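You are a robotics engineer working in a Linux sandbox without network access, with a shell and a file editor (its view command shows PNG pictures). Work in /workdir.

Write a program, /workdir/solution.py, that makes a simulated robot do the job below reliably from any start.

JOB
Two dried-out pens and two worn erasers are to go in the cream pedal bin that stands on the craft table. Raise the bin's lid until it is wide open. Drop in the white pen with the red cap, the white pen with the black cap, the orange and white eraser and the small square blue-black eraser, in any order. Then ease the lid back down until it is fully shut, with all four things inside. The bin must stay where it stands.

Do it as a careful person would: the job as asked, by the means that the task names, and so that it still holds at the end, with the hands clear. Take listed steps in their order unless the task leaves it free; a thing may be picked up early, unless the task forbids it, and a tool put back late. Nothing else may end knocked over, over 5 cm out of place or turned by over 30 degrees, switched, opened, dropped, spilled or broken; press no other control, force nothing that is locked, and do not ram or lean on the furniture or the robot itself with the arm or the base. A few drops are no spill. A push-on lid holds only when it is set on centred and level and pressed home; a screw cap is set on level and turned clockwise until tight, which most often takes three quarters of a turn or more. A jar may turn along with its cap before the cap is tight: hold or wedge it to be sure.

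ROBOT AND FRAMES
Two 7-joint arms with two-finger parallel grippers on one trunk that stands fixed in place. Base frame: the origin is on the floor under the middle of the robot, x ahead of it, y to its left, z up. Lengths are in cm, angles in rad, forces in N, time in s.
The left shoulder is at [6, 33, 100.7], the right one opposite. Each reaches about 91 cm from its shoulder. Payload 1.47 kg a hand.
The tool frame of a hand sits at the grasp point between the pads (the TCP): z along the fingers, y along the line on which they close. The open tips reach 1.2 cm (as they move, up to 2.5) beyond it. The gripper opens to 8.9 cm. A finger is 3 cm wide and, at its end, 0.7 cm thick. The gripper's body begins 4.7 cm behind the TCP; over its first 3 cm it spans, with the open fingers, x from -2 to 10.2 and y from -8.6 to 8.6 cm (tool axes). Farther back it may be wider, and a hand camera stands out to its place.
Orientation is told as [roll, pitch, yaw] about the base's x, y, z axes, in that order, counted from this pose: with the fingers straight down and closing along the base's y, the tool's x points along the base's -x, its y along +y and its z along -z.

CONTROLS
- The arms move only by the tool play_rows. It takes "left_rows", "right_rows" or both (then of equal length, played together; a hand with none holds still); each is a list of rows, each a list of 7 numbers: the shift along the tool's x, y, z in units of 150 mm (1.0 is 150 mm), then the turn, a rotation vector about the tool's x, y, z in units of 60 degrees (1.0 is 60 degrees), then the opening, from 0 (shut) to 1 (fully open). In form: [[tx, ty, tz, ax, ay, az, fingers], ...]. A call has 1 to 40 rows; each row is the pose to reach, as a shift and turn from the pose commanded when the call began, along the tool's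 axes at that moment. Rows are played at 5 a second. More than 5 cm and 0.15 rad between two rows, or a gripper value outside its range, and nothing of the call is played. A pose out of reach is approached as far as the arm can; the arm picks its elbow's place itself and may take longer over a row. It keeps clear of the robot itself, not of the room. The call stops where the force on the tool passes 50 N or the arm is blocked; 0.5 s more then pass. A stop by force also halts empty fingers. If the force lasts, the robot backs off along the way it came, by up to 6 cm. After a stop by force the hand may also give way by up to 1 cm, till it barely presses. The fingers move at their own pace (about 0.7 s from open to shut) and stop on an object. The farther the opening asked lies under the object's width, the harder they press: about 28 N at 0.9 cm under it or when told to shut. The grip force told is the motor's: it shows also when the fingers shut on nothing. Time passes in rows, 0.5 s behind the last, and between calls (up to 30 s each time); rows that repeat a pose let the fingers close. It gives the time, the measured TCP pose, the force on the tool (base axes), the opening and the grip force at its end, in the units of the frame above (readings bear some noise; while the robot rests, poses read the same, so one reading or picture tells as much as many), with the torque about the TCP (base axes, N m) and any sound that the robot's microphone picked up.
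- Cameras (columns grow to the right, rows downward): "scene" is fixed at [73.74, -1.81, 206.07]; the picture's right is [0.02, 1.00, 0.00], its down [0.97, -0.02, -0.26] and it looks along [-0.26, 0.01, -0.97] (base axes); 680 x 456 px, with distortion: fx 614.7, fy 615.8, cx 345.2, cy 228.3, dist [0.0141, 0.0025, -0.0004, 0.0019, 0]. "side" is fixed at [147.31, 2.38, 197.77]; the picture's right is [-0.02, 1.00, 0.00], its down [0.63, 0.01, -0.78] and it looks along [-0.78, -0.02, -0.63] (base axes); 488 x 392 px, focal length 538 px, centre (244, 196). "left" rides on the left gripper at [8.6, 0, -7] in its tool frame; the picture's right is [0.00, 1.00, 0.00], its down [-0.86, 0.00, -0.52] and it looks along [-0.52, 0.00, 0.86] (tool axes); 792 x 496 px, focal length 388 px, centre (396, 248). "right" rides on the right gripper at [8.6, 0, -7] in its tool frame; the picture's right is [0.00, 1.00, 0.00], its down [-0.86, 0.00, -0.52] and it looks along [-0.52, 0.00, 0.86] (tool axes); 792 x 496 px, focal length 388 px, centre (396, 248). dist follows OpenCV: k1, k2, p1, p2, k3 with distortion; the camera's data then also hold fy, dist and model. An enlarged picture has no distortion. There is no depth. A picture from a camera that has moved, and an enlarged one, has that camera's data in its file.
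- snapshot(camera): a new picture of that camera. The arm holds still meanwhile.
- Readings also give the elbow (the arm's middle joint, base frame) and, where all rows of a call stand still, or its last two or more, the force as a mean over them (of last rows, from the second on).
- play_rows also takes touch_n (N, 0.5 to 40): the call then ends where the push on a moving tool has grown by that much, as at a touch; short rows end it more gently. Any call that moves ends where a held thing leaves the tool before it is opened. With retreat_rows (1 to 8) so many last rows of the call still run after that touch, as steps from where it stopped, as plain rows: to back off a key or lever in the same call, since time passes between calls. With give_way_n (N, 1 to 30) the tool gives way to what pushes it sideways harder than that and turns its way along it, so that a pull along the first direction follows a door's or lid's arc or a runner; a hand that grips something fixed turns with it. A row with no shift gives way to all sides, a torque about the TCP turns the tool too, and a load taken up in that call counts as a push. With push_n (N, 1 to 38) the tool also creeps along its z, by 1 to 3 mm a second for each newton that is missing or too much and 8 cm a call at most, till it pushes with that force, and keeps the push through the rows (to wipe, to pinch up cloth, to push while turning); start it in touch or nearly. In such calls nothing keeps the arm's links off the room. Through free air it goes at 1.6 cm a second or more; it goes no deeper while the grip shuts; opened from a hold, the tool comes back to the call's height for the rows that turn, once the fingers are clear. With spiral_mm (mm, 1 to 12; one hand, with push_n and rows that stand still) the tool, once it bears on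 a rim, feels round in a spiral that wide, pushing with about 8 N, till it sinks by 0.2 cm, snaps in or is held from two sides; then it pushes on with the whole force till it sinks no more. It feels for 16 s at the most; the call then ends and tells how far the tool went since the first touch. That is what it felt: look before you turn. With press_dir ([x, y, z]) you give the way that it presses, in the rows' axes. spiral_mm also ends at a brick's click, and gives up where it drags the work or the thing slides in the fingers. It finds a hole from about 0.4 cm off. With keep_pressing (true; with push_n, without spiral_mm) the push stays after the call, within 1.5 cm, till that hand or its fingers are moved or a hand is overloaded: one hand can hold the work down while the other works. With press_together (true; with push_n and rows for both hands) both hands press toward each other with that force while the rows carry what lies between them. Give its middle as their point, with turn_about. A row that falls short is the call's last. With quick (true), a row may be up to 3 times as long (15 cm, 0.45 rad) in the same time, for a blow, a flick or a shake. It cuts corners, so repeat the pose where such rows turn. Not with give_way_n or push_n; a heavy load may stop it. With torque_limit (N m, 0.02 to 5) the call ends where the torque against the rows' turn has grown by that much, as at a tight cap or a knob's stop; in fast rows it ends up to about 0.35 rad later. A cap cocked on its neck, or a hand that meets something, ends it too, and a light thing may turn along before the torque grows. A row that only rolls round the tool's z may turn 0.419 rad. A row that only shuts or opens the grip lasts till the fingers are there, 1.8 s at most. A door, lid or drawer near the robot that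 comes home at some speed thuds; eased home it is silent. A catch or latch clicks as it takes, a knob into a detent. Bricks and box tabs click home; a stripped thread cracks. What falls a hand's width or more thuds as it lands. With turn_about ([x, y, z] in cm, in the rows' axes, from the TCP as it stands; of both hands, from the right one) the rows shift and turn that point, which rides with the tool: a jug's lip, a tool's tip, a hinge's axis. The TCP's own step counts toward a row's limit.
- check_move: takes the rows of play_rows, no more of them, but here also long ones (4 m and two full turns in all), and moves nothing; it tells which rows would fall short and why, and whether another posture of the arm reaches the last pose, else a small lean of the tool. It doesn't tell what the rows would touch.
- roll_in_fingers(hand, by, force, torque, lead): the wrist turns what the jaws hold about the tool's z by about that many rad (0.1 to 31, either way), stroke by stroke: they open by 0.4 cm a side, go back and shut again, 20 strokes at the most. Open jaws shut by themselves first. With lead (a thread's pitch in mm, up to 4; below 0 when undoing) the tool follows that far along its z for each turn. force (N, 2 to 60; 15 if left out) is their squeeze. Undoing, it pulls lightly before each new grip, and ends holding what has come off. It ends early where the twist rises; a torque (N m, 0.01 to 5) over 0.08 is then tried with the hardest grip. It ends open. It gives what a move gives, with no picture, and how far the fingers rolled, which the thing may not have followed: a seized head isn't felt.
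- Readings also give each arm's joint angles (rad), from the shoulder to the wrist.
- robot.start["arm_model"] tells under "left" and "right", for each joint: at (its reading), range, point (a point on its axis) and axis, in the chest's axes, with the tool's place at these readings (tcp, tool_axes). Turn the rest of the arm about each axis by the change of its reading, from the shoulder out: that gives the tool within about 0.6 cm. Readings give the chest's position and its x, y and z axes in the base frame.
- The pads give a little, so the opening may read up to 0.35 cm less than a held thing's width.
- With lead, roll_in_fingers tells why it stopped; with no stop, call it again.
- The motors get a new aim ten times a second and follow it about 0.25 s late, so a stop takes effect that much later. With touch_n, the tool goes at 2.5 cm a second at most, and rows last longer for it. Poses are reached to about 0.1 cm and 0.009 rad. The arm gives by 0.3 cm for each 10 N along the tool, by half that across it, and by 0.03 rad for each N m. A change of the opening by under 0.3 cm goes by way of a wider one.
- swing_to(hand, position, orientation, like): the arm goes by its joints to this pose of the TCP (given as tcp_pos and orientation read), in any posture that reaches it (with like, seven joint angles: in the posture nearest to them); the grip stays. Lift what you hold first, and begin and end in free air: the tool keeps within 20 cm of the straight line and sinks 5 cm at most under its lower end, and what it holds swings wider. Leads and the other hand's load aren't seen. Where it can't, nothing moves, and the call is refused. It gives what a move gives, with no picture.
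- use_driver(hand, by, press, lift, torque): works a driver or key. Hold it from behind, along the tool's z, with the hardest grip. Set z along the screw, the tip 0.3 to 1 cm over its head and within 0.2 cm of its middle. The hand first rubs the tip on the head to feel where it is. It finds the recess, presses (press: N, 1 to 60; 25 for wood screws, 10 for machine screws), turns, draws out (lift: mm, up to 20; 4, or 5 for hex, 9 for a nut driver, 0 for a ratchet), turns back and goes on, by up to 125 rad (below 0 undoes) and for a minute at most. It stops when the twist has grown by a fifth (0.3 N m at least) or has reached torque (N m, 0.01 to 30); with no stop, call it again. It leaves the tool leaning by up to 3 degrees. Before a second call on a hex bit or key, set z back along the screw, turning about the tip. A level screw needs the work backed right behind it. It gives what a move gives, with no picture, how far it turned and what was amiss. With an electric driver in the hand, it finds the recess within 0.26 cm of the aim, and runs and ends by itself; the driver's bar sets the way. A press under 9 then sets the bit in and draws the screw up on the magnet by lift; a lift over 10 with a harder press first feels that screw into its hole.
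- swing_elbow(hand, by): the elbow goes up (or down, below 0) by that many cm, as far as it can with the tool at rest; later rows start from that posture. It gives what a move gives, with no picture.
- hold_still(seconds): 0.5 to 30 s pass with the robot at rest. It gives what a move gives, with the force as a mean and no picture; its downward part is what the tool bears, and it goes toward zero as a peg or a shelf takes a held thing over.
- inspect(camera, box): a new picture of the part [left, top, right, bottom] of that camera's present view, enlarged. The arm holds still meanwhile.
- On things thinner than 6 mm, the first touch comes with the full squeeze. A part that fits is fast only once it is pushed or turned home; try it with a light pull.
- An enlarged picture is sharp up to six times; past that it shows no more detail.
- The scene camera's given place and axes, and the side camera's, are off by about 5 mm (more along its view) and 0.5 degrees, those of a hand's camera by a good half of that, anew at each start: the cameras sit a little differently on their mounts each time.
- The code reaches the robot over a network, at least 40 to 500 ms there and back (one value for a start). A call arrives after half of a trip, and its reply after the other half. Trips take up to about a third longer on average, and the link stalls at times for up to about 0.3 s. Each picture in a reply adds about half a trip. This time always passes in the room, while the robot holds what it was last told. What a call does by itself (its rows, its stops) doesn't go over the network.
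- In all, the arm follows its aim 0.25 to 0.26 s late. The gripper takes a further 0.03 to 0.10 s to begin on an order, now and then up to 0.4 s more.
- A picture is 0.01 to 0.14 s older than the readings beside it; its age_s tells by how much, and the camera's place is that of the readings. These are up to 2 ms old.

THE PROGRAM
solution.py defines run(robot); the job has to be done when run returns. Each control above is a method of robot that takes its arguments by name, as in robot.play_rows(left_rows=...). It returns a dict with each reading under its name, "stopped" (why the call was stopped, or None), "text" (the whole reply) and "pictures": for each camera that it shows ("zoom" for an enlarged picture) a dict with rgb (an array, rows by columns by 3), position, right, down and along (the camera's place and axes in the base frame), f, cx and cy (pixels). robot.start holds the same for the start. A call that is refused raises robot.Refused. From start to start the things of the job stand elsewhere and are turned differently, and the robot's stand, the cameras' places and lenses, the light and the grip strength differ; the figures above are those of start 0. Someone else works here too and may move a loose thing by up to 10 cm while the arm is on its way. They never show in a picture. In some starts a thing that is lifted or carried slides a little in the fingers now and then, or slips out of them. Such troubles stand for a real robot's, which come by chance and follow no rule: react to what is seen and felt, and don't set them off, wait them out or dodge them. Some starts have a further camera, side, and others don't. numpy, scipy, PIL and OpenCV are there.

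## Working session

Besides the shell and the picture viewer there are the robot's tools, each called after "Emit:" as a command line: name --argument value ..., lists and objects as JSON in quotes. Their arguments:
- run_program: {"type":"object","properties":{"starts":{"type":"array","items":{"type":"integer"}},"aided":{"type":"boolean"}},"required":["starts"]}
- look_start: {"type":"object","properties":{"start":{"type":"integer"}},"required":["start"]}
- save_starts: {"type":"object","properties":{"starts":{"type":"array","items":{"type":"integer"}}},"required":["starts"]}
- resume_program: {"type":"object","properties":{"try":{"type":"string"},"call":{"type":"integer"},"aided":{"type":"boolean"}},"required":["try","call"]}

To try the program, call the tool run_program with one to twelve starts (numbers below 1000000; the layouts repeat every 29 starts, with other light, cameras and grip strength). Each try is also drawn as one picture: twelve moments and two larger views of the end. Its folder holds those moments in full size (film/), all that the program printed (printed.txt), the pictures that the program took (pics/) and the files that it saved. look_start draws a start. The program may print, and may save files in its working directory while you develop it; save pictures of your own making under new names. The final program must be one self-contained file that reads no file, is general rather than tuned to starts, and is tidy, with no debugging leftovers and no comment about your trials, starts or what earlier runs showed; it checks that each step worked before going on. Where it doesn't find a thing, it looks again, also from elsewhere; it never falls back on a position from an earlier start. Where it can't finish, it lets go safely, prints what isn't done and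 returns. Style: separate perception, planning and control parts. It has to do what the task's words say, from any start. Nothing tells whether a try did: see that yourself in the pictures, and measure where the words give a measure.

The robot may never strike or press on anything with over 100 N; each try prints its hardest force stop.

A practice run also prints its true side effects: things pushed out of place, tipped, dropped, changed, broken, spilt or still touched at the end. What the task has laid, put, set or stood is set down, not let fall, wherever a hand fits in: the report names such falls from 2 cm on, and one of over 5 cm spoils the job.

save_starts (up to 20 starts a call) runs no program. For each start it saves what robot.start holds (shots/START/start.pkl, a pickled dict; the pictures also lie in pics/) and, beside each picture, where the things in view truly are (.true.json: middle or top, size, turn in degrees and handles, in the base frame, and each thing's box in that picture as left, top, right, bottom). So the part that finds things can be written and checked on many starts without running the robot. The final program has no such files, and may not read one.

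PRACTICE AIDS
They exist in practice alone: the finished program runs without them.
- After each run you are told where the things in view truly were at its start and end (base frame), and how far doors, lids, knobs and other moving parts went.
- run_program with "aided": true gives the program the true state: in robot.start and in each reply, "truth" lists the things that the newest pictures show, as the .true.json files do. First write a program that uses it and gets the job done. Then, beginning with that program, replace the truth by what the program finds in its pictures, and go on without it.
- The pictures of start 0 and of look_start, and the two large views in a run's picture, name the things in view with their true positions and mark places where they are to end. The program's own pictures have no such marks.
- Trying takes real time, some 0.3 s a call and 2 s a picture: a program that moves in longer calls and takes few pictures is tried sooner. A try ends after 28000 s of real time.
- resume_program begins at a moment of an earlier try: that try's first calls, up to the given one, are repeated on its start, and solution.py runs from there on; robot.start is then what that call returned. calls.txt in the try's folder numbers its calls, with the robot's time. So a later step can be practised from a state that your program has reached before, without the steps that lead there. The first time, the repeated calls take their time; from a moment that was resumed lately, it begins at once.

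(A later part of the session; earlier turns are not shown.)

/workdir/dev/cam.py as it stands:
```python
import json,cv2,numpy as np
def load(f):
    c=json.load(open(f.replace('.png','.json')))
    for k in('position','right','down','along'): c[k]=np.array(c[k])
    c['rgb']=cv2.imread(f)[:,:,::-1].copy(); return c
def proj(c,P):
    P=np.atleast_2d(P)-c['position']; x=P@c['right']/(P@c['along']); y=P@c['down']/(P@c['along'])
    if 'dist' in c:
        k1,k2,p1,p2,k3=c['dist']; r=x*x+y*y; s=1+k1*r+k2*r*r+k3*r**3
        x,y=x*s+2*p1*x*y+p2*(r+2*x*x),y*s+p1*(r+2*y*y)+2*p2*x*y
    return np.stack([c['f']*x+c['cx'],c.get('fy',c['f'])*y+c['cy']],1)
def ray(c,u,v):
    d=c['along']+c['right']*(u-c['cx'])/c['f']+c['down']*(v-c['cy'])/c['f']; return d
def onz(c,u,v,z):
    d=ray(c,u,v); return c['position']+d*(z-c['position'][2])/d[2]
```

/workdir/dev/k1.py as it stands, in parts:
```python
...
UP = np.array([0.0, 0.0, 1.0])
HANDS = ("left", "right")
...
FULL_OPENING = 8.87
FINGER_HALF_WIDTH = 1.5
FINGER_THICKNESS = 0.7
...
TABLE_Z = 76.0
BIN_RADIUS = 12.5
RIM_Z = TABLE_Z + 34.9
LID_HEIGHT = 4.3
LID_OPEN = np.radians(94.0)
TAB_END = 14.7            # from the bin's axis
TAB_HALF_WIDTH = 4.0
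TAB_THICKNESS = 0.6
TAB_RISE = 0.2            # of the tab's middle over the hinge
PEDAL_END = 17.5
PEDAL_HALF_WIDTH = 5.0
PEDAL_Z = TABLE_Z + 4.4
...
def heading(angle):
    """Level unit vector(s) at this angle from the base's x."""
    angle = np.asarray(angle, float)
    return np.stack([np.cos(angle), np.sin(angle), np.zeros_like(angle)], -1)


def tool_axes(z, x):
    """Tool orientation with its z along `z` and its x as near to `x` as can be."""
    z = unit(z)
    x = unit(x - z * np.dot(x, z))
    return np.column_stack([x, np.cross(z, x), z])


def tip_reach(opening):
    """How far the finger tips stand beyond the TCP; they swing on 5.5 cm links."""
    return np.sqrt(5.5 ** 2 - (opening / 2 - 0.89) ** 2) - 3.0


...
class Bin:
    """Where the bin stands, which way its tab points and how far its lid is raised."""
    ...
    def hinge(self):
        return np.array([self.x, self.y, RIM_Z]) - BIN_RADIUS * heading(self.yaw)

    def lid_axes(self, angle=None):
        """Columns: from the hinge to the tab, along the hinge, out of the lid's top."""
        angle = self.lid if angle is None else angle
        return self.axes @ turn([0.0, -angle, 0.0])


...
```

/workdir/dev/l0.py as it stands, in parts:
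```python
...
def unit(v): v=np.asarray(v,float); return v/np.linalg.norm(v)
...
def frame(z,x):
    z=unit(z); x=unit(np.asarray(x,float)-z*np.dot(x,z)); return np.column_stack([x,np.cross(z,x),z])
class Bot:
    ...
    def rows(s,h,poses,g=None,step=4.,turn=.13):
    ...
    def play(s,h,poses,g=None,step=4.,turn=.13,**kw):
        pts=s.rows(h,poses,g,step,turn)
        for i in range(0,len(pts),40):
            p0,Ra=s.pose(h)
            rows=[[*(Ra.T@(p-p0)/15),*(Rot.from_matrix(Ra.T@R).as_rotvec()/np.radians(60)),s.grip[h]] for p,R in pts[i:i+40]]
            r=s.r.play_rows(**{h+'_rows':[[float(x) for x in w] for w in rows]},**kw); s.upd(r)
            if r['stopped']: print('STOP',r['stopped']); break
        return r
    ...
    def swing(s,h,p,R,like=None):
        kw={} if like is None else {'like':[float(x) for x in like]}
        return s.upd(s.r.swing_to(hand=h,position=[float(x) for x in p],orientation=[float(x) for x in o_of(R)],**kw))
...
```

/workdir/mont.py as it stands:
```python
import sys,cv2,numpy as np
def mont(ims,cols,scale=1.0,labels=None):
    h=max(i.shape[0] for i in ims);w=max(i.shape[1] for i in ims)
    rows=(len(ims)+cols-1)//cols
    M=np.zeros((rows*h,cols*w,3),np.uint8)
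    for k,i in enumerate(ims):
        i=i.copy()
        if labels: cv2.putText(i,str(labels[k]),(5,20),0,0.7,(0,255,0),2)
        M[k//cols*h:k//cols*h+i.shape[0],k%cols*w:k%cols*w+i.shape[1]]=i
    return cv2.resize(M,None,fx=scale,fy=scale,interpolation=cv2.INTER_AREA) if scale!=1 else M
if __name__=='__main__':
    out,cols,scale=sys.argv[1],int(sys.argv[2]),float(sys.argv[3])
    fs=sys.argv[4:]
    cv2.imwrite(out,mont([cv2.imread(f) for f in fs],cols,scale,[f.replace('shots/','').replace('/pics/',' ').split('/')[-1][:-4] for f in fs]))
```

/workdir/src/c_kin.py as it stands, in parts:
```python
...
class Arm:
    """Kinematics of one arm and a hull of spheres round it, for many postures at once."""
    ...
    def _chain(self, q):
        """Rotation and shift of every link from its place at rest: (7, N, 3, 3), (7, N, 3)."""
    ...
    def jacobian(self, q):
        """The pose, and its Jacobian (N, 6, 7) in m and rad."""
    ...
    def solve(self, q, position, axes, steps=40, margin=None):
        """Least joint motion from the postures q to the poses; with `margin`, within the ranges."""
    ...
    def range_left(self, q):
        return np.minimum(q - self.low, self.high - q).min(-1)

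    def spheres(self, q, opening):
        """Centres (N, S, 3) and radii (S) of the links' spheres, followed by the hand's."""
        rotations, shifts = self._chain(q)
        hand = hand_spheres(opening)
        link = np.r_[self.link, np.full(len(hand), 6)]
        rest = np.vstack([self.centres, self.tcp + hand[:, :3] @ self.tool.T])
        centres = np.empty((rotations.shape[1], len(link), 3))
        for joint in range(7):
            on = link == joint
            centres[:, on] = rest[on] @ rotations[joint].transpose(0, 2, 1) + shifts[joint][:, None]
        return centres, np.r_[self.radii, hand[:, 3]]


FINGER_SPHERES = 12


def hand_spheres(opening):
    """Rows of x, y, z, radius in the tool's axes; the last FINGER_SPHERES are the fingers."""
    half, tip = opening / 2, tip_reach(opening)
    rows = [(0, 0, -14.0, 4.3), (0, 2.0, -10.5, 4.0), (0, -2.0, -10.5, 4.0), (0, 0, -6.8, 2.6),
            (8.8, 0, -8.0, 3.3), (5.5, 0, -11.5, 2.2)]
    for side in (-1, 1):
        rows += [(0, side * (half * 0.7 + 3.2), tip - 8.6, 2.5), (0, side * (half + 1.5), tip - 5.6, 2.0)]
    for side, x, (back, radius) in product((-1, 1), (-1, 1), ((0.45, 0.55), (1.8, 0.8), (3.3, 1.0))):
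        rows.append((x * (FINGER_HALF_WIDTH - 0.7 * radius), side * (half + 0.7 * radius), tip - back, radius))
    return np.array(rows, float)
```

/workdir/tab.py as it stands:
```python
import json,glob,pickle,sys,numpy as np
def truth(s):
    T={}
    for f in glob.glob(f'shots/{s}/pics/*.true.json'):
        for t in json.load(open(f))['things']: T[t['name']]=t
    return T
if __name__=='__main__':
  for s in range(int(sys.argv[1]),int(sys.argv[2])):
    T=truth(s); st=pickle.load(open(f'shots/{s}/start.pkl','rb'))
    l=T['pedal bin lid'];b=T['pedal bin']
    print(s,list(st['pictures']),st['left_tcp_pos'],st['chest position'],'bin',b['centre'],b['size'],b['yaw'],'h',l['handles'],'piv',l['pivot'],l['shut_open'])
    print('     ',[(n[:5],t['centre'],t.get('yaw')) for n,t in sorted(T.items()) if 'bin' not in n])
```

View /workdir/view/a.png

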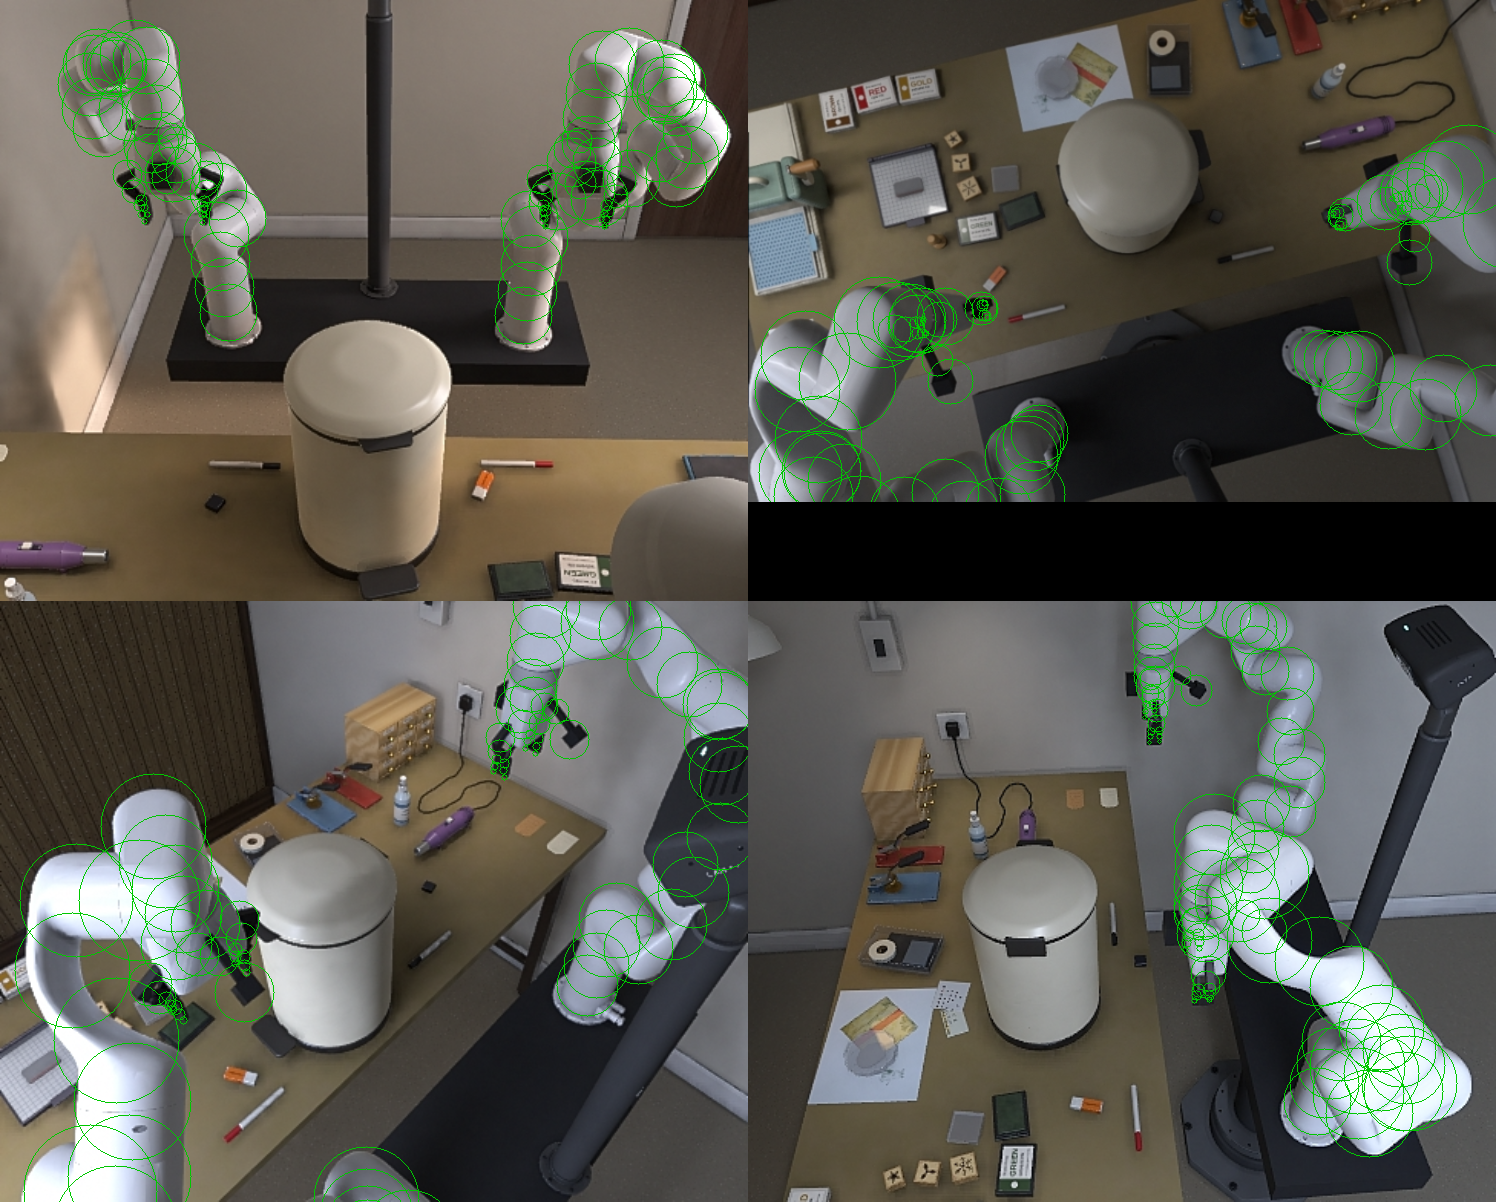

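```bash
cd /workdir; sed -i 's/^LID_HEIGHT = 4.3/LID_HEIGHT = 4.6/' src/a_head.py; cat >> src/a_head.py <<'E'


@dataclass(frozen=True)
class Kind:
    """A thing of the job: its size, and its coloured stretches along its length."""
    name: str
    length: float
    width: float
    height: float
    parts: tuple          # (colour, from, to), measured from the middle

    @property
    def is_pen(self):
        return self.length > FULL_OPENING


KINDS = (
    Kind("pen with the red cap", 13.4, 1.15, 1.15, (("white", -6.7, 3.3), ("red", 3.3, 6.7))),
    Kind("pen with the black cap", 13.4, 1.15, 1.15, (("white", -6.7, 3.3), ("black", 3.3, 6.7))),
    Kind("orange and white eraser", 6.2, 2.2, 1.2, (("white", -3.1, -1.0), ("orange", -1.0, 3.1))),
    Kind("blue-black eraser", 2.8, 2.8, 1.2, (("black", -1.4, 1.4),)),
)


@dataclass(frozen=True)
class Thing:
    """A thing as it was seen lying on the table."""
    kind: Kind
    x: float
    y: float
    yaw: float
    score: float = 1.0

    @property
    def middle(self):
        return np.array([self.x, self.y, TABLE_Z + self.kind.height / 2])

    def spheres(self):
        """Rows of x, y, z, radius that enclose it."""
        kind = self.kind
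        count = int(np.ceil(kind.length / 2.3))
        along = (np.arange(count) + 0.5) / count * kind.length - kind.length / 2
        centres = self.middle + along[:, None] * heading(self.yaw)
        return np.column_stack([centres, np.full(count, np.hypot(kind.width, kind.length / count) / 2)])
E
python3 - <<'E'
s=open('/workdir/src/c_kin.py').read()
s=s.replace("""    def spheres(self, q, opening):
        \"\"\"Centres (N, S, 3) and radii (S) of the links' spheres, followed by the hand's.\"\"\"
        rotations, shifts = self._chain(q)
        hand = hand_spheres(opening)
""","""    def spheres(self, q, hand):
        \"\"\"Centres (N, S, 3) and radii (S) of the links' spheres, followed by those of `hand`.\"\"\"
        rotations, shifts = self._chain(q)
""")
s=s.replace("""FINGER_SPHERES = 12


def hand_spheres(opening):
    \"\"\"Rows of x, y, z, radius in the tool's axes; the last FINGER_SPHERES are the fingers.\"\"\"
""","""def hand_spheres(opening, load=None, fingers=True):
    \"\"\"Rows of x, y, z, radius in the tool's axes: the gripper, its camera and what it holds.\"\"\"
""")
s=s.replace("(8.8, 0, -8.0, 3.3), (5.5, 0, -11.5, 2.2)]","(8.8, 0, -8.0, 3.3), (5.5, 0, -11.5, 2.2), (-4.2, 0, -11.5, 3.3)]")
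s=s[:s.index("    for side, x, (back")]+"""    if fingers:
        for side, x, (back, radius) in product((-1, 1), (-1, 1), ((0.45, 0.55), (1.8, 0.8), (3.3, 1.0))):
            rows.append((x * (FINGER_HALF_WIDTH - 0.7 * radius), side * (half + 0.7 * radius), tip - back, radius))
    return np.array(rows, float) if load is None else np.vstack([rows, load])
"""
open('/workdir/src/c_kin.py','w').write(s)
E
cat > src/d_plan.py <<'E'


SAFE_Z = TABLE_Z + 17.0   # over all that stands on the table, except the bin
SIDE_LIMIT = 72.0         # the arms stay this near to the robot's middle, clear of the walls
MAST = np.array([-8.0, 0.0])
MAST_HEAD = np.array([-7.0, 0.0, 154.0])
RANGE_MARGIN = 0.12
TRAVEL_CLEARANCE = 2.5


def corner_distance(*excess):
    """Signed distance to a body, from how far a point lies outside each pair of its faces."""
    outside = np.sqrt(sum(np.maximum(e, 0) ** 2 for e in excess))
    return outside + np.minimum(np.maximum.reduce(excess), 0)


def box_distance(points, low, high):
    return corner_distance(*(np.maximum(a - points[..., i], points[..., i] - b)
                             for i, (a, b) in enumerate(zip(low, high))))


def bin_distance(bin_, points):
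    """Distance to the bin's wall, pedal, lid and tab."""
    local = (points - bin_.foot) @ bin_.axes
    radius = np.hypot(local[..., 0], local[..., 1])
    wall = corner_distance(np.abs(radius - BIN_RADIUS + 0.6) - 0.6, points[..., 2] - RIM_Z)
    pedal = box_distance(local, (BIN_RADIUS - 1, -PEDAL_HALF_WIDTH, 0),
                         (PEDAL_END, PEDAL_HALF_WIDTH, PEDAL_Z - TABLE_Z))
    local = (points - bin_.hinge) @ bin_.lid_axes() - [BIN_RADIUS, 0, 0]
    beyond, height = np.hypot(local[..., 0], local[..., 1]) - BIN_RADIUS, local[..., 2]
    lid = np.maximum(corner_distance(beyond, np.abs(height - LID_HEIGHT / 2) - LID_HEIGHT / 2),
                     (beyond + height - 1.5) / np.sqrt(2))
    tab = box_distance(local, (BIN_RADIUS - 1, -TAB_HALF_WIDTH, -0.1), (TAB_END, TAB_HALF_WIDTH, 0.5))
    return np.minimum.reduce([wall, pedal, lid, tab])


def sphere_gaps(centres, radii, others, other_radii):
    """Gaps (N, S, T) between the spheres (N, S, 3) and the spheres (T, 3) or (N, T, 3)."""
    squares = ((centres ** 2).sum(-1)[..., None] + (others ** 2).sum(-1)[..., None, :]
               - 2 * centres @ np.swapaxes(others, -1, -2))
    return np.sqrt(np.maximum(squares, 0)) - radii[:, None] - other_radii


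@dataclass(frozen=True)
class Space:
    """What one arm has to keep clear of, and the shape of its hand meanwhile."""
    arm: Arm
    bin: Bin
    other_arm: tuple              # centres and radii
    hand: np.ndarray              # as from hand_spheres
    hand_floor: float = SAFE_Z    # the hand stays above this height

    def clearance(self, q):
        """Least gap to anything, for each posture."""
        centres, radii = self.arm.spheres(q, self.hand)
        link = np.r_[self.arm.link, np.full(len(self.hand), 6)]
        own = [sphere_gaps(centres[:, far], radii[far], centres[:, near], radii[near]).min((1, 2))
               for far, near in ((link >= 4, link <= 1), (link == 6, (link == 2) | (link == 3)))]
        centres, radii, link = centres[:, link > 0], radii[link > 0], link[link > 0]
        floor = np.select([link == 6, link == 5], [self.hand_floor, min(SAFE_Z, self.hand_floor + 14)], SAFE_Z)
        floor = np.where(link <= 1, TABLE_Z, floor)
        gaps = np.minimum.reduce([
            bin_distance(self.bin, centres),
            centres[..., 2] - floor + TRAVEL_CLEARANCE,
            SIDE_LIMIT - np.abs(centres[..., 1]) + TRAVEL_CLEARANCE,
            np.linalg.norm(centres[..., :2] - MAST, axis=-1) - 5.0,
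            np.linalg.norm(centres - MAST_HEAD, axis=-1) - 12.0]) - radii
        other = sphere_gaps(centres, radii, *self.other_arm).min((1, 2)) - 1.0
        return np.minimum.reduce([gaps.min(1), other, own[0] + 0.5, own[1] + 1.5])


def posture_cost(arm, q, now):
    """Prefers little joint motion, and postures with room left in every joint."""
    weights = np.array([1.0, 1.5, 1.0, 1.0, 0.7, 0.7, 0.4])
    return np.linalg.norm((q - now) * weights, axis=-1) + 6 * np.maximum(0, 0.45 - arm.range_left(q))


def postures_for(arm, now, positions, axes, rng, tries):
    """Postures that reach the poses, from varied first guesses, and the index of each one's pose."""
    index = np.repeat(np.arange(len(positions)), tries)
    spread = np.tile(np.linspace(0.0, 1.4, tries), len(positions))[:, None]
    guesses = np.where(rng.random((len(index), 1)) < 0.5, now, arm.rest)
    guesses = guesses + spread * rng.normal(size=guesses.shape)
    guesses[:, 6] = rng.uniform(-2.5, 2.5, len(index))
    margin = RANGE_MARGIN + 0.1
    guesses = np.clip(guesses, arm.low + margin, arm.high - margin)
    q, reached = arm.solve(guesses, positions[index], axes[index], steps=30, margin=margin)
    return q[reached], index[reached]


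def track(arm, q, positions, axes):
    """One step of a row move as the arm would make it; also whether it goes well."""
    after, reached = arm.solve(q, positions, axes, steps=4)
    return after, reached & (np.abs(after - q).max(1) < 0.35) & (arm.range_left(after) > RANGE_MARGIN)


def joint_line(start, goal, step=0.04):
    count = int(np.abs(goal - start).max() / step) + 2
    return np.linspace(start, goal, count)


def plan_travel(space, start, goal, rng, keep=None):
    """Corners of a clear path by the joints from start to goal, or None. `keep` vets postures too."""
    ends = np.array([start, goal])
    at_ends = space.clearance(ends)

    def free(a, b):
        line = joint_line(a, b)
        from_ends = np.linalg.norm(line[:, None] - ends, axis=-1)
        needed = np.minimum(TRAVEL_CLEARANCE, (at_ends - 0.3 + 2.0 * from_ends).min(1))
        return (space.clearance(line) >= needed).all() and (keep is None or keep(line).all())

    if free(start, goal):
        return [start, goal]
    arm = space.arm
    trees = [([start], [None]), ([goal], [None])]
    for attempt in range(900):
        (nodes, parents), (far_nodes, far_parents) = trees[attempt % 2], trees[1 - attempt % 2]
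        aim = start + rng.random() * (goal - start) + rng.normal(size=7) * (0.3 + attempt / 600)
        aim = np.clip(aim, arm.low + RANGE_MARGIN, arm.high - RANGE_MARGIN)
        near = int(np.linalg.norm(np.array(nodes) - aim, axis=1).argmin())
        step = aim - nodes[near]
        new = nodes[near] + step * min(1.0, rng.uniform(0.2, 1.0) / np.linalg.norm(step))
        if not free(nodes[near], new):
            continue
        nodes.append(new)
        parents.append(near)
        meet = int(np.linalg.norm(np.array(far_nodes) - new, axis=1).argmin())
        if free(new, far_nodes[meet]):
            path = branch(nodes, parents, len(nodes) - 1)[::-1] + branch(far_nodes, far_parents, meet)
            return shorten(path if attempt % 2 == 0 else path[::-1], free, rng)
    return None


def branch(nodes, parents, index):
    """The nodes from this one back to the tree's root."""
    path = []
    while index is not None:
        path.append(nodes[index])
        index = parents[index]
    return path


def shorten(path, free, rng):
    """Drops needless corners and draws the others toward the straight way."""
    for _ in range(40):
        if len(path) == 2:
            break
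        i = rng.integers(1, len(path) - 1)
        before, after = path[i - 1], path[i + 1]
        drawn = path[i] + rng.uniform(0.2, 0.7) * ((before + after) / 2 - path[i]) * (rng.random(7) < 0.6)
        if free(before, after):
            del path[i]
        elif free(before, drawn) and free(drawn, after):
            path[i] = drawn
    return path


def swings_along(arm, start, goal):
    """Splits a joint line into swings, in each of which the tool goes nearly straight."""
    places, _ = arm.pose(np.linspace(start, goal, 9))
    bulge = np.linalg.norm(places - np.linspace(places[0], places[-1], 9), axis=1).max()
    sag = min(places[0, 2], places[-1, 2]) - places[:, 2].min()
    if bulge < 9.0 and sag < 2.5 and np.abs(goal - start).max() < 1.8:
        return [goal]
    middle = (start + goal) / 2
    return swings_along(arm, start, middle) + swings_along(arm, middle, goal)


# ---- The lid ---------------------------------------------------------------------------

FORK_PLAY = 0.9           # of the tab between the fingers
FORK_BITE = 2.2           # how far the fingers reach past the tab's side edge
FORK_LID_GAP = 0.55       # between the fingers and the lid's edge
FORK_BACK_OFF = 5.0       # outward from the tab, where the hand comes and goes


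@dataclass(frozen=True)
class Fork:
    """The fingers set loosely round the tab, so that they guide the lid but cannot drag the bin.

    `position` and `axes` are the tool's pose in the lid's axes, from the hinge."""
    position: np.ndarray
    axes: np.ndarray
    opening: float
    slant: float

    def pose(self, bin_, angle, back=0.0):
        lid = bin_.lid_axes(angle)
        return bin_.hinge + lid @ (self.position + [back, 0, 0]), lid @ self.axes


def make_fork(side, azimuth, slant):
    """The hand comes from `side` of the tab, `azimuth` round from its front, `slant` out of its plane."""
    level = np.array([-np.cos(azimuth), -side * np.sin(azimuth), 0.0])
    outward = np.array([np.sin(azimuth), -side * np.cos(azimuth), 0.0])
    axes = tool_axes(level * np.cos(slant) + UP * np.sin(slant), outward)
    opening = (FORK_BITE * np.tan(abs(slant)) + TAB_THICKNESS + FORK_PLAY) / np.cos(slant)
    lead = opening / 2 * np.sin(abs(slant))
    tips = np.array([TAB_END + 3, side * (TAB_HALF_WIDTH - FORK_BITE) * np.sin(azimuth),
                     TAB_RISE + FORK_BITE / 2 * np.tan(slant)]) + lead * level
    ahead = lead + FINGER_THICKNESS * np.sin(abs(slant))
    outline = np.array([along * level + across * outward for along in np.linspace(-5, ahead, 25)
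                        for across in np.linspace(-FINGER_HALF_WIDTH, FINGER_HALF_WIDTH, 7)])
    while np.linalg.norm((tips + outline)[:, :2], axis=1).min() > BIN_RADIUS + FORK_LID_GAP + 0.02:
        tips[0] -= 0.02
    return Fork(tips + [BIN_RADIUS, 0, 0] - tip_reach(opening) * axes[:, 2], axes, opening, slant)


FORK_SHAPES = [(azimuth, slant) for azimuth in (30, 50, 70, 85, 100, 115) for slant in (0, -15, 15, -30, 30, 40)
               if slant == 0 or azimuth > 80 or (azimuth == 70 and abs(slant) == 15)]


@dataclass(frozen=True)
class LidPlan:
    cost: float
    hand: str
    fork: Fork
    posture: np.ndarray   # beside the tab, before the fingers go round it


def plan_lid(space, now, opening_it, rng):
    """Ways for this arm to guide the lid through its whole arc, the best first."""
    arm, bin_ = space.arm, space.bin
    forks = [make_fork(side, *np.radians(shape)) for side in (-1, 1) for shape in FORK_SHAPES]
    stations = ([(LID_OPEN, back) for back in (FORK_BACK_OFF, FORK_BACK_OFF / 2)]
                + [(angle, 0.0) for angle in np.linspace(LID_OPEN, 0, 21)]
                + [(0.0, back) for back in (FORK_BACK_OFF / 2, FORK_BACK_OFF)])

    def poses(station):
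        return (np.array(part) for part in zip(*(fork.pose(bin_, *station) for fork in forks)))

    q, index = postures_for(arm, now, *poses(stations[0]), rng, tries=40)
    at_top, gap, room = q, np.full(len(q), np.inf), np.full(len(q), np.inf)
    stiffness = np.full(len(q), np.inf)
    hand = hand_spheres(3.0, fingers=False)
    for station in stations:
        if not len(q):
            return []
        positions, axes = poses(station)
        q, good = track(arm, q, positions[index], axes[index])
        gap = np.minimum(gap, replace(space, bin=replace(bin_, lid=station[0]), hand=hand).clearance(q))
        room = np.minimum(room, arm.range_left(q))
        stiffness = np.minimum(stiffness, np.linalg.svd(arm.jacobian(q)[2], compute_uv=False)[:, -1])
        good &= (gap > 0.25) & (stiffness > 0.025)
        q, index, at_top, gap, room, stiffness = (a[good] for a in (q, index, at_top, gap, room, stiffness))
    first = q if opening_it else at_top
    slant = np.array([abs(forks[i].slant) for i in index])
    cost = (0.5 * posture_cost(arm, first, now) + 6 * slant ** 2 + 8 * np.maximum(0, 0.4 - room)
            + 2 * np.maximum(0, 1.0 - gap) + 40 * np.maximum(0, 0.08 - stiffness))
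    return [LidPlan(cost[i], arm.hand, forks[index[i]], first[i]) for i in np.argsort(cost)]
E
cat src/a_head.py src/c_kin.py src/d_plan.py > dev/k1.py; cat > dev/t_lid.py <<'E'
import sys,pickle,time; sys.path[:0]=['dev','.']
from k1 import *
from tab import truth
np.set_printoptions(precision=2,suppress=True,linewidth=160)
def true_bin(T):
    l=T['pedal bin lid']; h=np.array(l['handles'][0]); p=np.array(l['pivot']); c=T['pedal bin']['centre']
    return Bin(c[0],c[1],np.arctan2(*(h-p)[1::-1]))
if __name__=='__main__':
  rng=np.random.default_rng(0)
  for s in range(29):
    st=pickle.load(open(f'shots/{s}/start.pkl','rb')); B=true_bin(truth(s)); arms={h:Arm(st,h) for h in HANDS}; t=time.time(); out=[]
    for h,o in(HANDS,HANDS[::-1]):
        C,r=arms[o].spheres(arms[o].rest,hand_spheres(8.87))
        sp=Space(arms[h],B,(C[0],r),hand_spheres(8.87))
        P=plan_lid(sp,arms[h].rest,True,rng)
        if P:
            f=P[0].fork; az=np.degrees(np.arctan2(-f.axes[1,2],-f.axes[0,2]))
            out.append('%s n%3d c%.1f az%4.0f sl%3.0f'%(h[0],len(P),P[0].cost,az,np.degrees(f.slant))+' '+str(P[0].posture))
        else: out.append(h[0]+' none')
    print(s,'%.0f %.0f yaw %.0f'%(B.x,B.y,np.degrees(B.yaw)),'%.1fs'%(time.time()-t),' | '.join(out))
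E
OMP_NUM_THREADS=1 python3 dev/t_lid.py
```

```text
0 59 -1 yaw 13 1.4s l n122 c1.1 az  85 sl  0 [ 2.58 -1.43 -1.5   1.14 -0.01  0.84  0.16] | r none
1 59 -11 yaw -3 1.3s l n  7 c5.4 az 100 sl 15 [ 0.39  1.2  -0.38  0.63  2.26  1.35 -0.29] | r n 91 c1.5 az-100 sl  0 [ 2.44 -1.35 -1.6   1.19  0.17  0.87  0.07]
2 58 1 yaw -2 1.4s l n 47 c1.6 az 100 sl  0 [ 2.65 -1.36 -1.6   1.1   0.13  0.81  0.09] | r n 73 c1.6 az-100 sl  0 [ 2.61 -1.32 -1.63  1.24  0.22  0.65  0.05]
3 54 5 yaw -175 0.9s l none | r none
4 51 -0 yaw -90 1.3s l n186 c1.3 az -85 sl  0 [ 1.49  0.46 -0.29  1.63 -1.59  1.28  0.53] | r n  7 c5.0 az-100 sl-15 [-0.48 -1.03  0.77  2.8  -0.58 -0.06  2.81]
5 53 -11 yaw -173 0.9s l none | r none
6 51 -5 yaw -81 1.4s l n 57 c1.6 az-100 sl  0 [ 1.4   0.55 -0.26  1.49 -1.64  1.14  0.5 ] | r n 93 c2.6 az -70 sl  0 [ 0.36 -0.16 -0.62  2.78 -0.84 -1.16  1.86]
7 56 -1 yaw -3 1.5s l n 50 c1.7 az 100 sl  0 [ 2.67 -1.45 -1.49  1.17 -0.05  0.75  0.18] | r n125 c1.6 az-100 sl  0 [ 2.49 -1.34 -1.57  1.37  0.17  0.62  0.07]
8 57 -6 yaw 13 1.4s l n141 c1.1 az  85 sl  0 [ 2.61 -1.37 -1.56  1.26  0.1   0.69  0.11] | r n 11 c5.5 az-100 sl 15 [ 0.2   1.24 -0.54  0.62  2.31  1.79 -0.16]
9 52 -12 yaw -91 1.3s l none | r n 74 c2.9 az -70 sl-15 [ 0.88 -1.24 -1.07  2.72 -1.84  0.24  2.46]
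10 50 -10 yaw 105 1.3s l none | r n263 c1.1 az  70 sl  0 [ 1.44  0.04 -0.13  2.17 -1.67  1.44  0.64]
11 56 -14 yaw -81 1.4s l none | r n145 c1.2 az -70 sl  0 [ 0.47 -0.51 -0.71  2.53  1.96  0.7  -0.9 ]
12 54 -2 yaw -102 1.3s l n214 c1.2 az -85 sl  0 [ 1.55  0.32 -0.39  1.82 -1.77  1.07  0.64] | r n  1 c5.1 az -85 sl 15 [-1.08 -0.6   1.78  2.83  0.91 -1.27  1.81]
13 50 -1 yaw 97 1.2s l n  1 c5.6 az  85 sl 15 [ 2.24  0.64 -1.45  2.91  0.89 -1.26  1.88] | r n229 c1.1 az  85 sl  0 [ 1.42  0.27 -0.15  1.87 -1.72  1.28  0.6 ]
14 59 -6 yaw 5 1.2s l n 53 c2.0 az 100 sl  0 [ 0.4   0.81 -0.37  1.13  1.95  1.27 -0.34] | r n 40 c3.4 az-100 sl  0 [ 0.01  1.05 -0.01  0.7   1.59  1.49 -0.18]
15 59 2 yaw -7 1.2s l n 27 c4.1 az 100 sl  0 [ 0.24  1.14 -0.59  0.63  2.1   1.62 -0.11] | r n116 c1.6 az-100 sl  0 [ 2.58 -1.29 -1.63  1.33  0.26  0.51  0.02]
16 65 -5 yaw 180 0.6s l none | r none
17 60 -30 yaw 180 0.7s l none | r none
18 48 -1 yaw -98 1.1s l n173 c1.2 az -85 sl  0 [ 1.42  0.29 -0.1   1.85 -1.72  1.3   0.59] | r none
19 58 7 yaw 88 1.1s l n 24 c2.1 az  85 sl  0 [ 0.23 -0.11 -0.11  2.78 -0.01 -1.09  1.56] | r n 40 c1.6 az 100 sl  0 [ 1.23  0.62 -0.19  1.38 -1.76  0.95  0.51]
20 62 10 yaw 15 1.0s l n 94 c1.4 az 100 sl  0 [ 2.32 -1.41 -1.51  1.39  0.    0.56  0.17] | r none
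21 53 6 yaw 97 1.2s l n  1 c6.4 az  85 sl-15 [-0.44 -0.94  0.48  2.93 -0.61 -0.32  2.51] | r n138 c1.7 az 100 sl  0 [ 1.24  0.33 -0.08  1.79 -1.97  0.97  0.67]
22 44 5 yaw 88 1.1s l n 23 c5.3 az 100 sl-30 [ 0.43 -1.03 -0.    2.8  -0.93  0.62  2.7 ] | r none
23 53 -1 yaw -92 1.1s l n174 c1.3 az -85 sl  0 [ 1.43  0.47 -0.25  1.61 -1.62  1.25  0.53] | r n  2 c4.7 az -85 sl  0 [-0.63 -0.62  1.06  2.95  0.29 -0.92  1.94]
24 46 6 yaw 109 1.2s l none | r n 70 c1.5 az 100 sl  0 [ 1.36  0.08 -0.06  2.09 -2.07  0.96  0.77]
25 57 -12 yaw -87 1.1s l n  4 c2.8 az-100 sl  0 [-1.42 -1.08  1.94  1.18 -0.79  0.56  0.23] | r n113 c2.1 az -70 sl  0 [ 1.18 -0.65 -1.41  2.75 -0.68 -0.79  1.35]
26 67 -1 yaw 3 0.9s l none | r none
27 59 3 yaw -93 1.1s l n181 c1.3 az -85 sl  0 [ 1.41  0.41 -0.38  1.71 -1.71  1.07  0.6 ] | r n  5 c4.2 az -85 sl 15 [-1.47 -0.62  1.94  2.62  0.6  -1.31  1.91]
28 63 5 yaw -14 1.0s l none | r n 59 c1.8 az-100 sl  0 [ 2.66 -1.4  -1.55  1.25 -0.02  0.4   0.19]
```

```bash
cd /workdir; cat dev/l0.py > solution.py; cat >> solution.py <<'E'
def run(robot):
    b=Bot(robot)
    c=robot.start['pictures']['side']; out=[]
    H='left'; p,R=b.pose(H)
    d=unit(p-c['position']); 
    for k,(z,x,g) in enumerate(((-c['down']*-1,c['right'],1),(c['down'],-c['along'],1),(c['down'],-c['along'],.25))):
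        R=frame(z,x); p=np.array([48,20,128.])
        b.swing(H,p,R); b.play(H,[(p,R)]*6,g=g)
        P=p-R[:,2]*8-c['position']; u=c['cx']+c['f']*P@c['right']/(P@c['along']); v=c['cy']+c['f']*P@c['down']/(P@c['along']); h=c['f']*14/(P@c['along'])
        r=robot.inspect(camera='side',box=[int(u-h),int(v-h),int(u+h),int(v+h)]); out.append((r['pictures']['zoom'],b.pose(H),b.last['left_gripper_width']))
    pickle.dump(out,open('grip.pkl','wb'))
E
```

```text
(no output)
```

Emit:
run_program --starts '[26]' --aided true

```text
start 26: the program ran to its end; ended at 14 s after 9 calls; force stops 0; side effects: none; picture: runs/007_start26/film.png
truly, at the start (base frame, cm): pedal bin lid middle [67.1, -1.0, 112.3], turned to -0.0 degrees (shut 0.0, open 94.0); eraser middle [44.2, 11.0, 76.6], turned -80.0 degrees; pedal bin middle [67.0, -1.0, 93.2], turned 93.0 degrees; navy eraser block middle [57.6, -27.4, 76.6], turned -130.0 degrees; black fine liner middle [47.1, -24.7, 76.6], turned 0.0 degrees; red fine liner middle [46.0, 26.4, 76.6], turned 0.0 degrees
truly, at the end (base frame, cm): pedal bin lid middle [67.1, -1.0, 112.3], turned to -0.0 degrees (shut 0.0, open 94.0); eraser middle [44.2, 11.0, 76.6], turned -80.0 degrees; pedal bin middle [67.0, -1.0, 93.2], turned 93.0 degrees; navy eraser block middle [57.6, -27.4, 76.6], turned -130.0 degrees; black fine liner middle [47.1, -24.7, 76.6], turned 0.0 degrees; red fine liner middle [46.0, 26.4, 76.6], turned 0.0 degrees
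truly, parts that move: pedal bin lid turns from 0 (shut) to 94 (open) degrees: -0 at the start, -0 to -0 on the way, -0 at the end
```

```bash
cd /workdir; cat > dev/ov2.py <<'E'
import sys,pickle; sys.path[:0]=['dev','.']
from k1 import *
from cam import proj
from mont import mont
ims=[]
for c,(p,R),w in pickle.load(open('runs/007_start26/grip.pkl','rb')):
    S=1.5; im=cv2.resize((255*(c['rgb'][:,:,::-1]/255.)**.6).astype(np.uint8),None,fx=S,fy=S)
    for x,y,z,r in hand_spheres(w):
        P=p+R@[x,y,z]; cv2.circle(im,tuple((proj(c,P)[0]*S).astype(int)),int(S*r*c['f']/((P-c['position'])@c['along'])),(0,200,0),1)
    for a in range(-10,11,2):
        for z in range(-18,4,2):
            P=p+R[:,2]*z+c['right']*a; cv2.circle(im,tuple((proj(c,P)[0]*S).astype(int)),2,(0,0,255) if a and z else (0,255,255),-1)
    ims.append(im)
cv2.imwrite('view/a.png',mont(ims,3))
E
python3 dev/ov2.py
```

```text
(no output)
```

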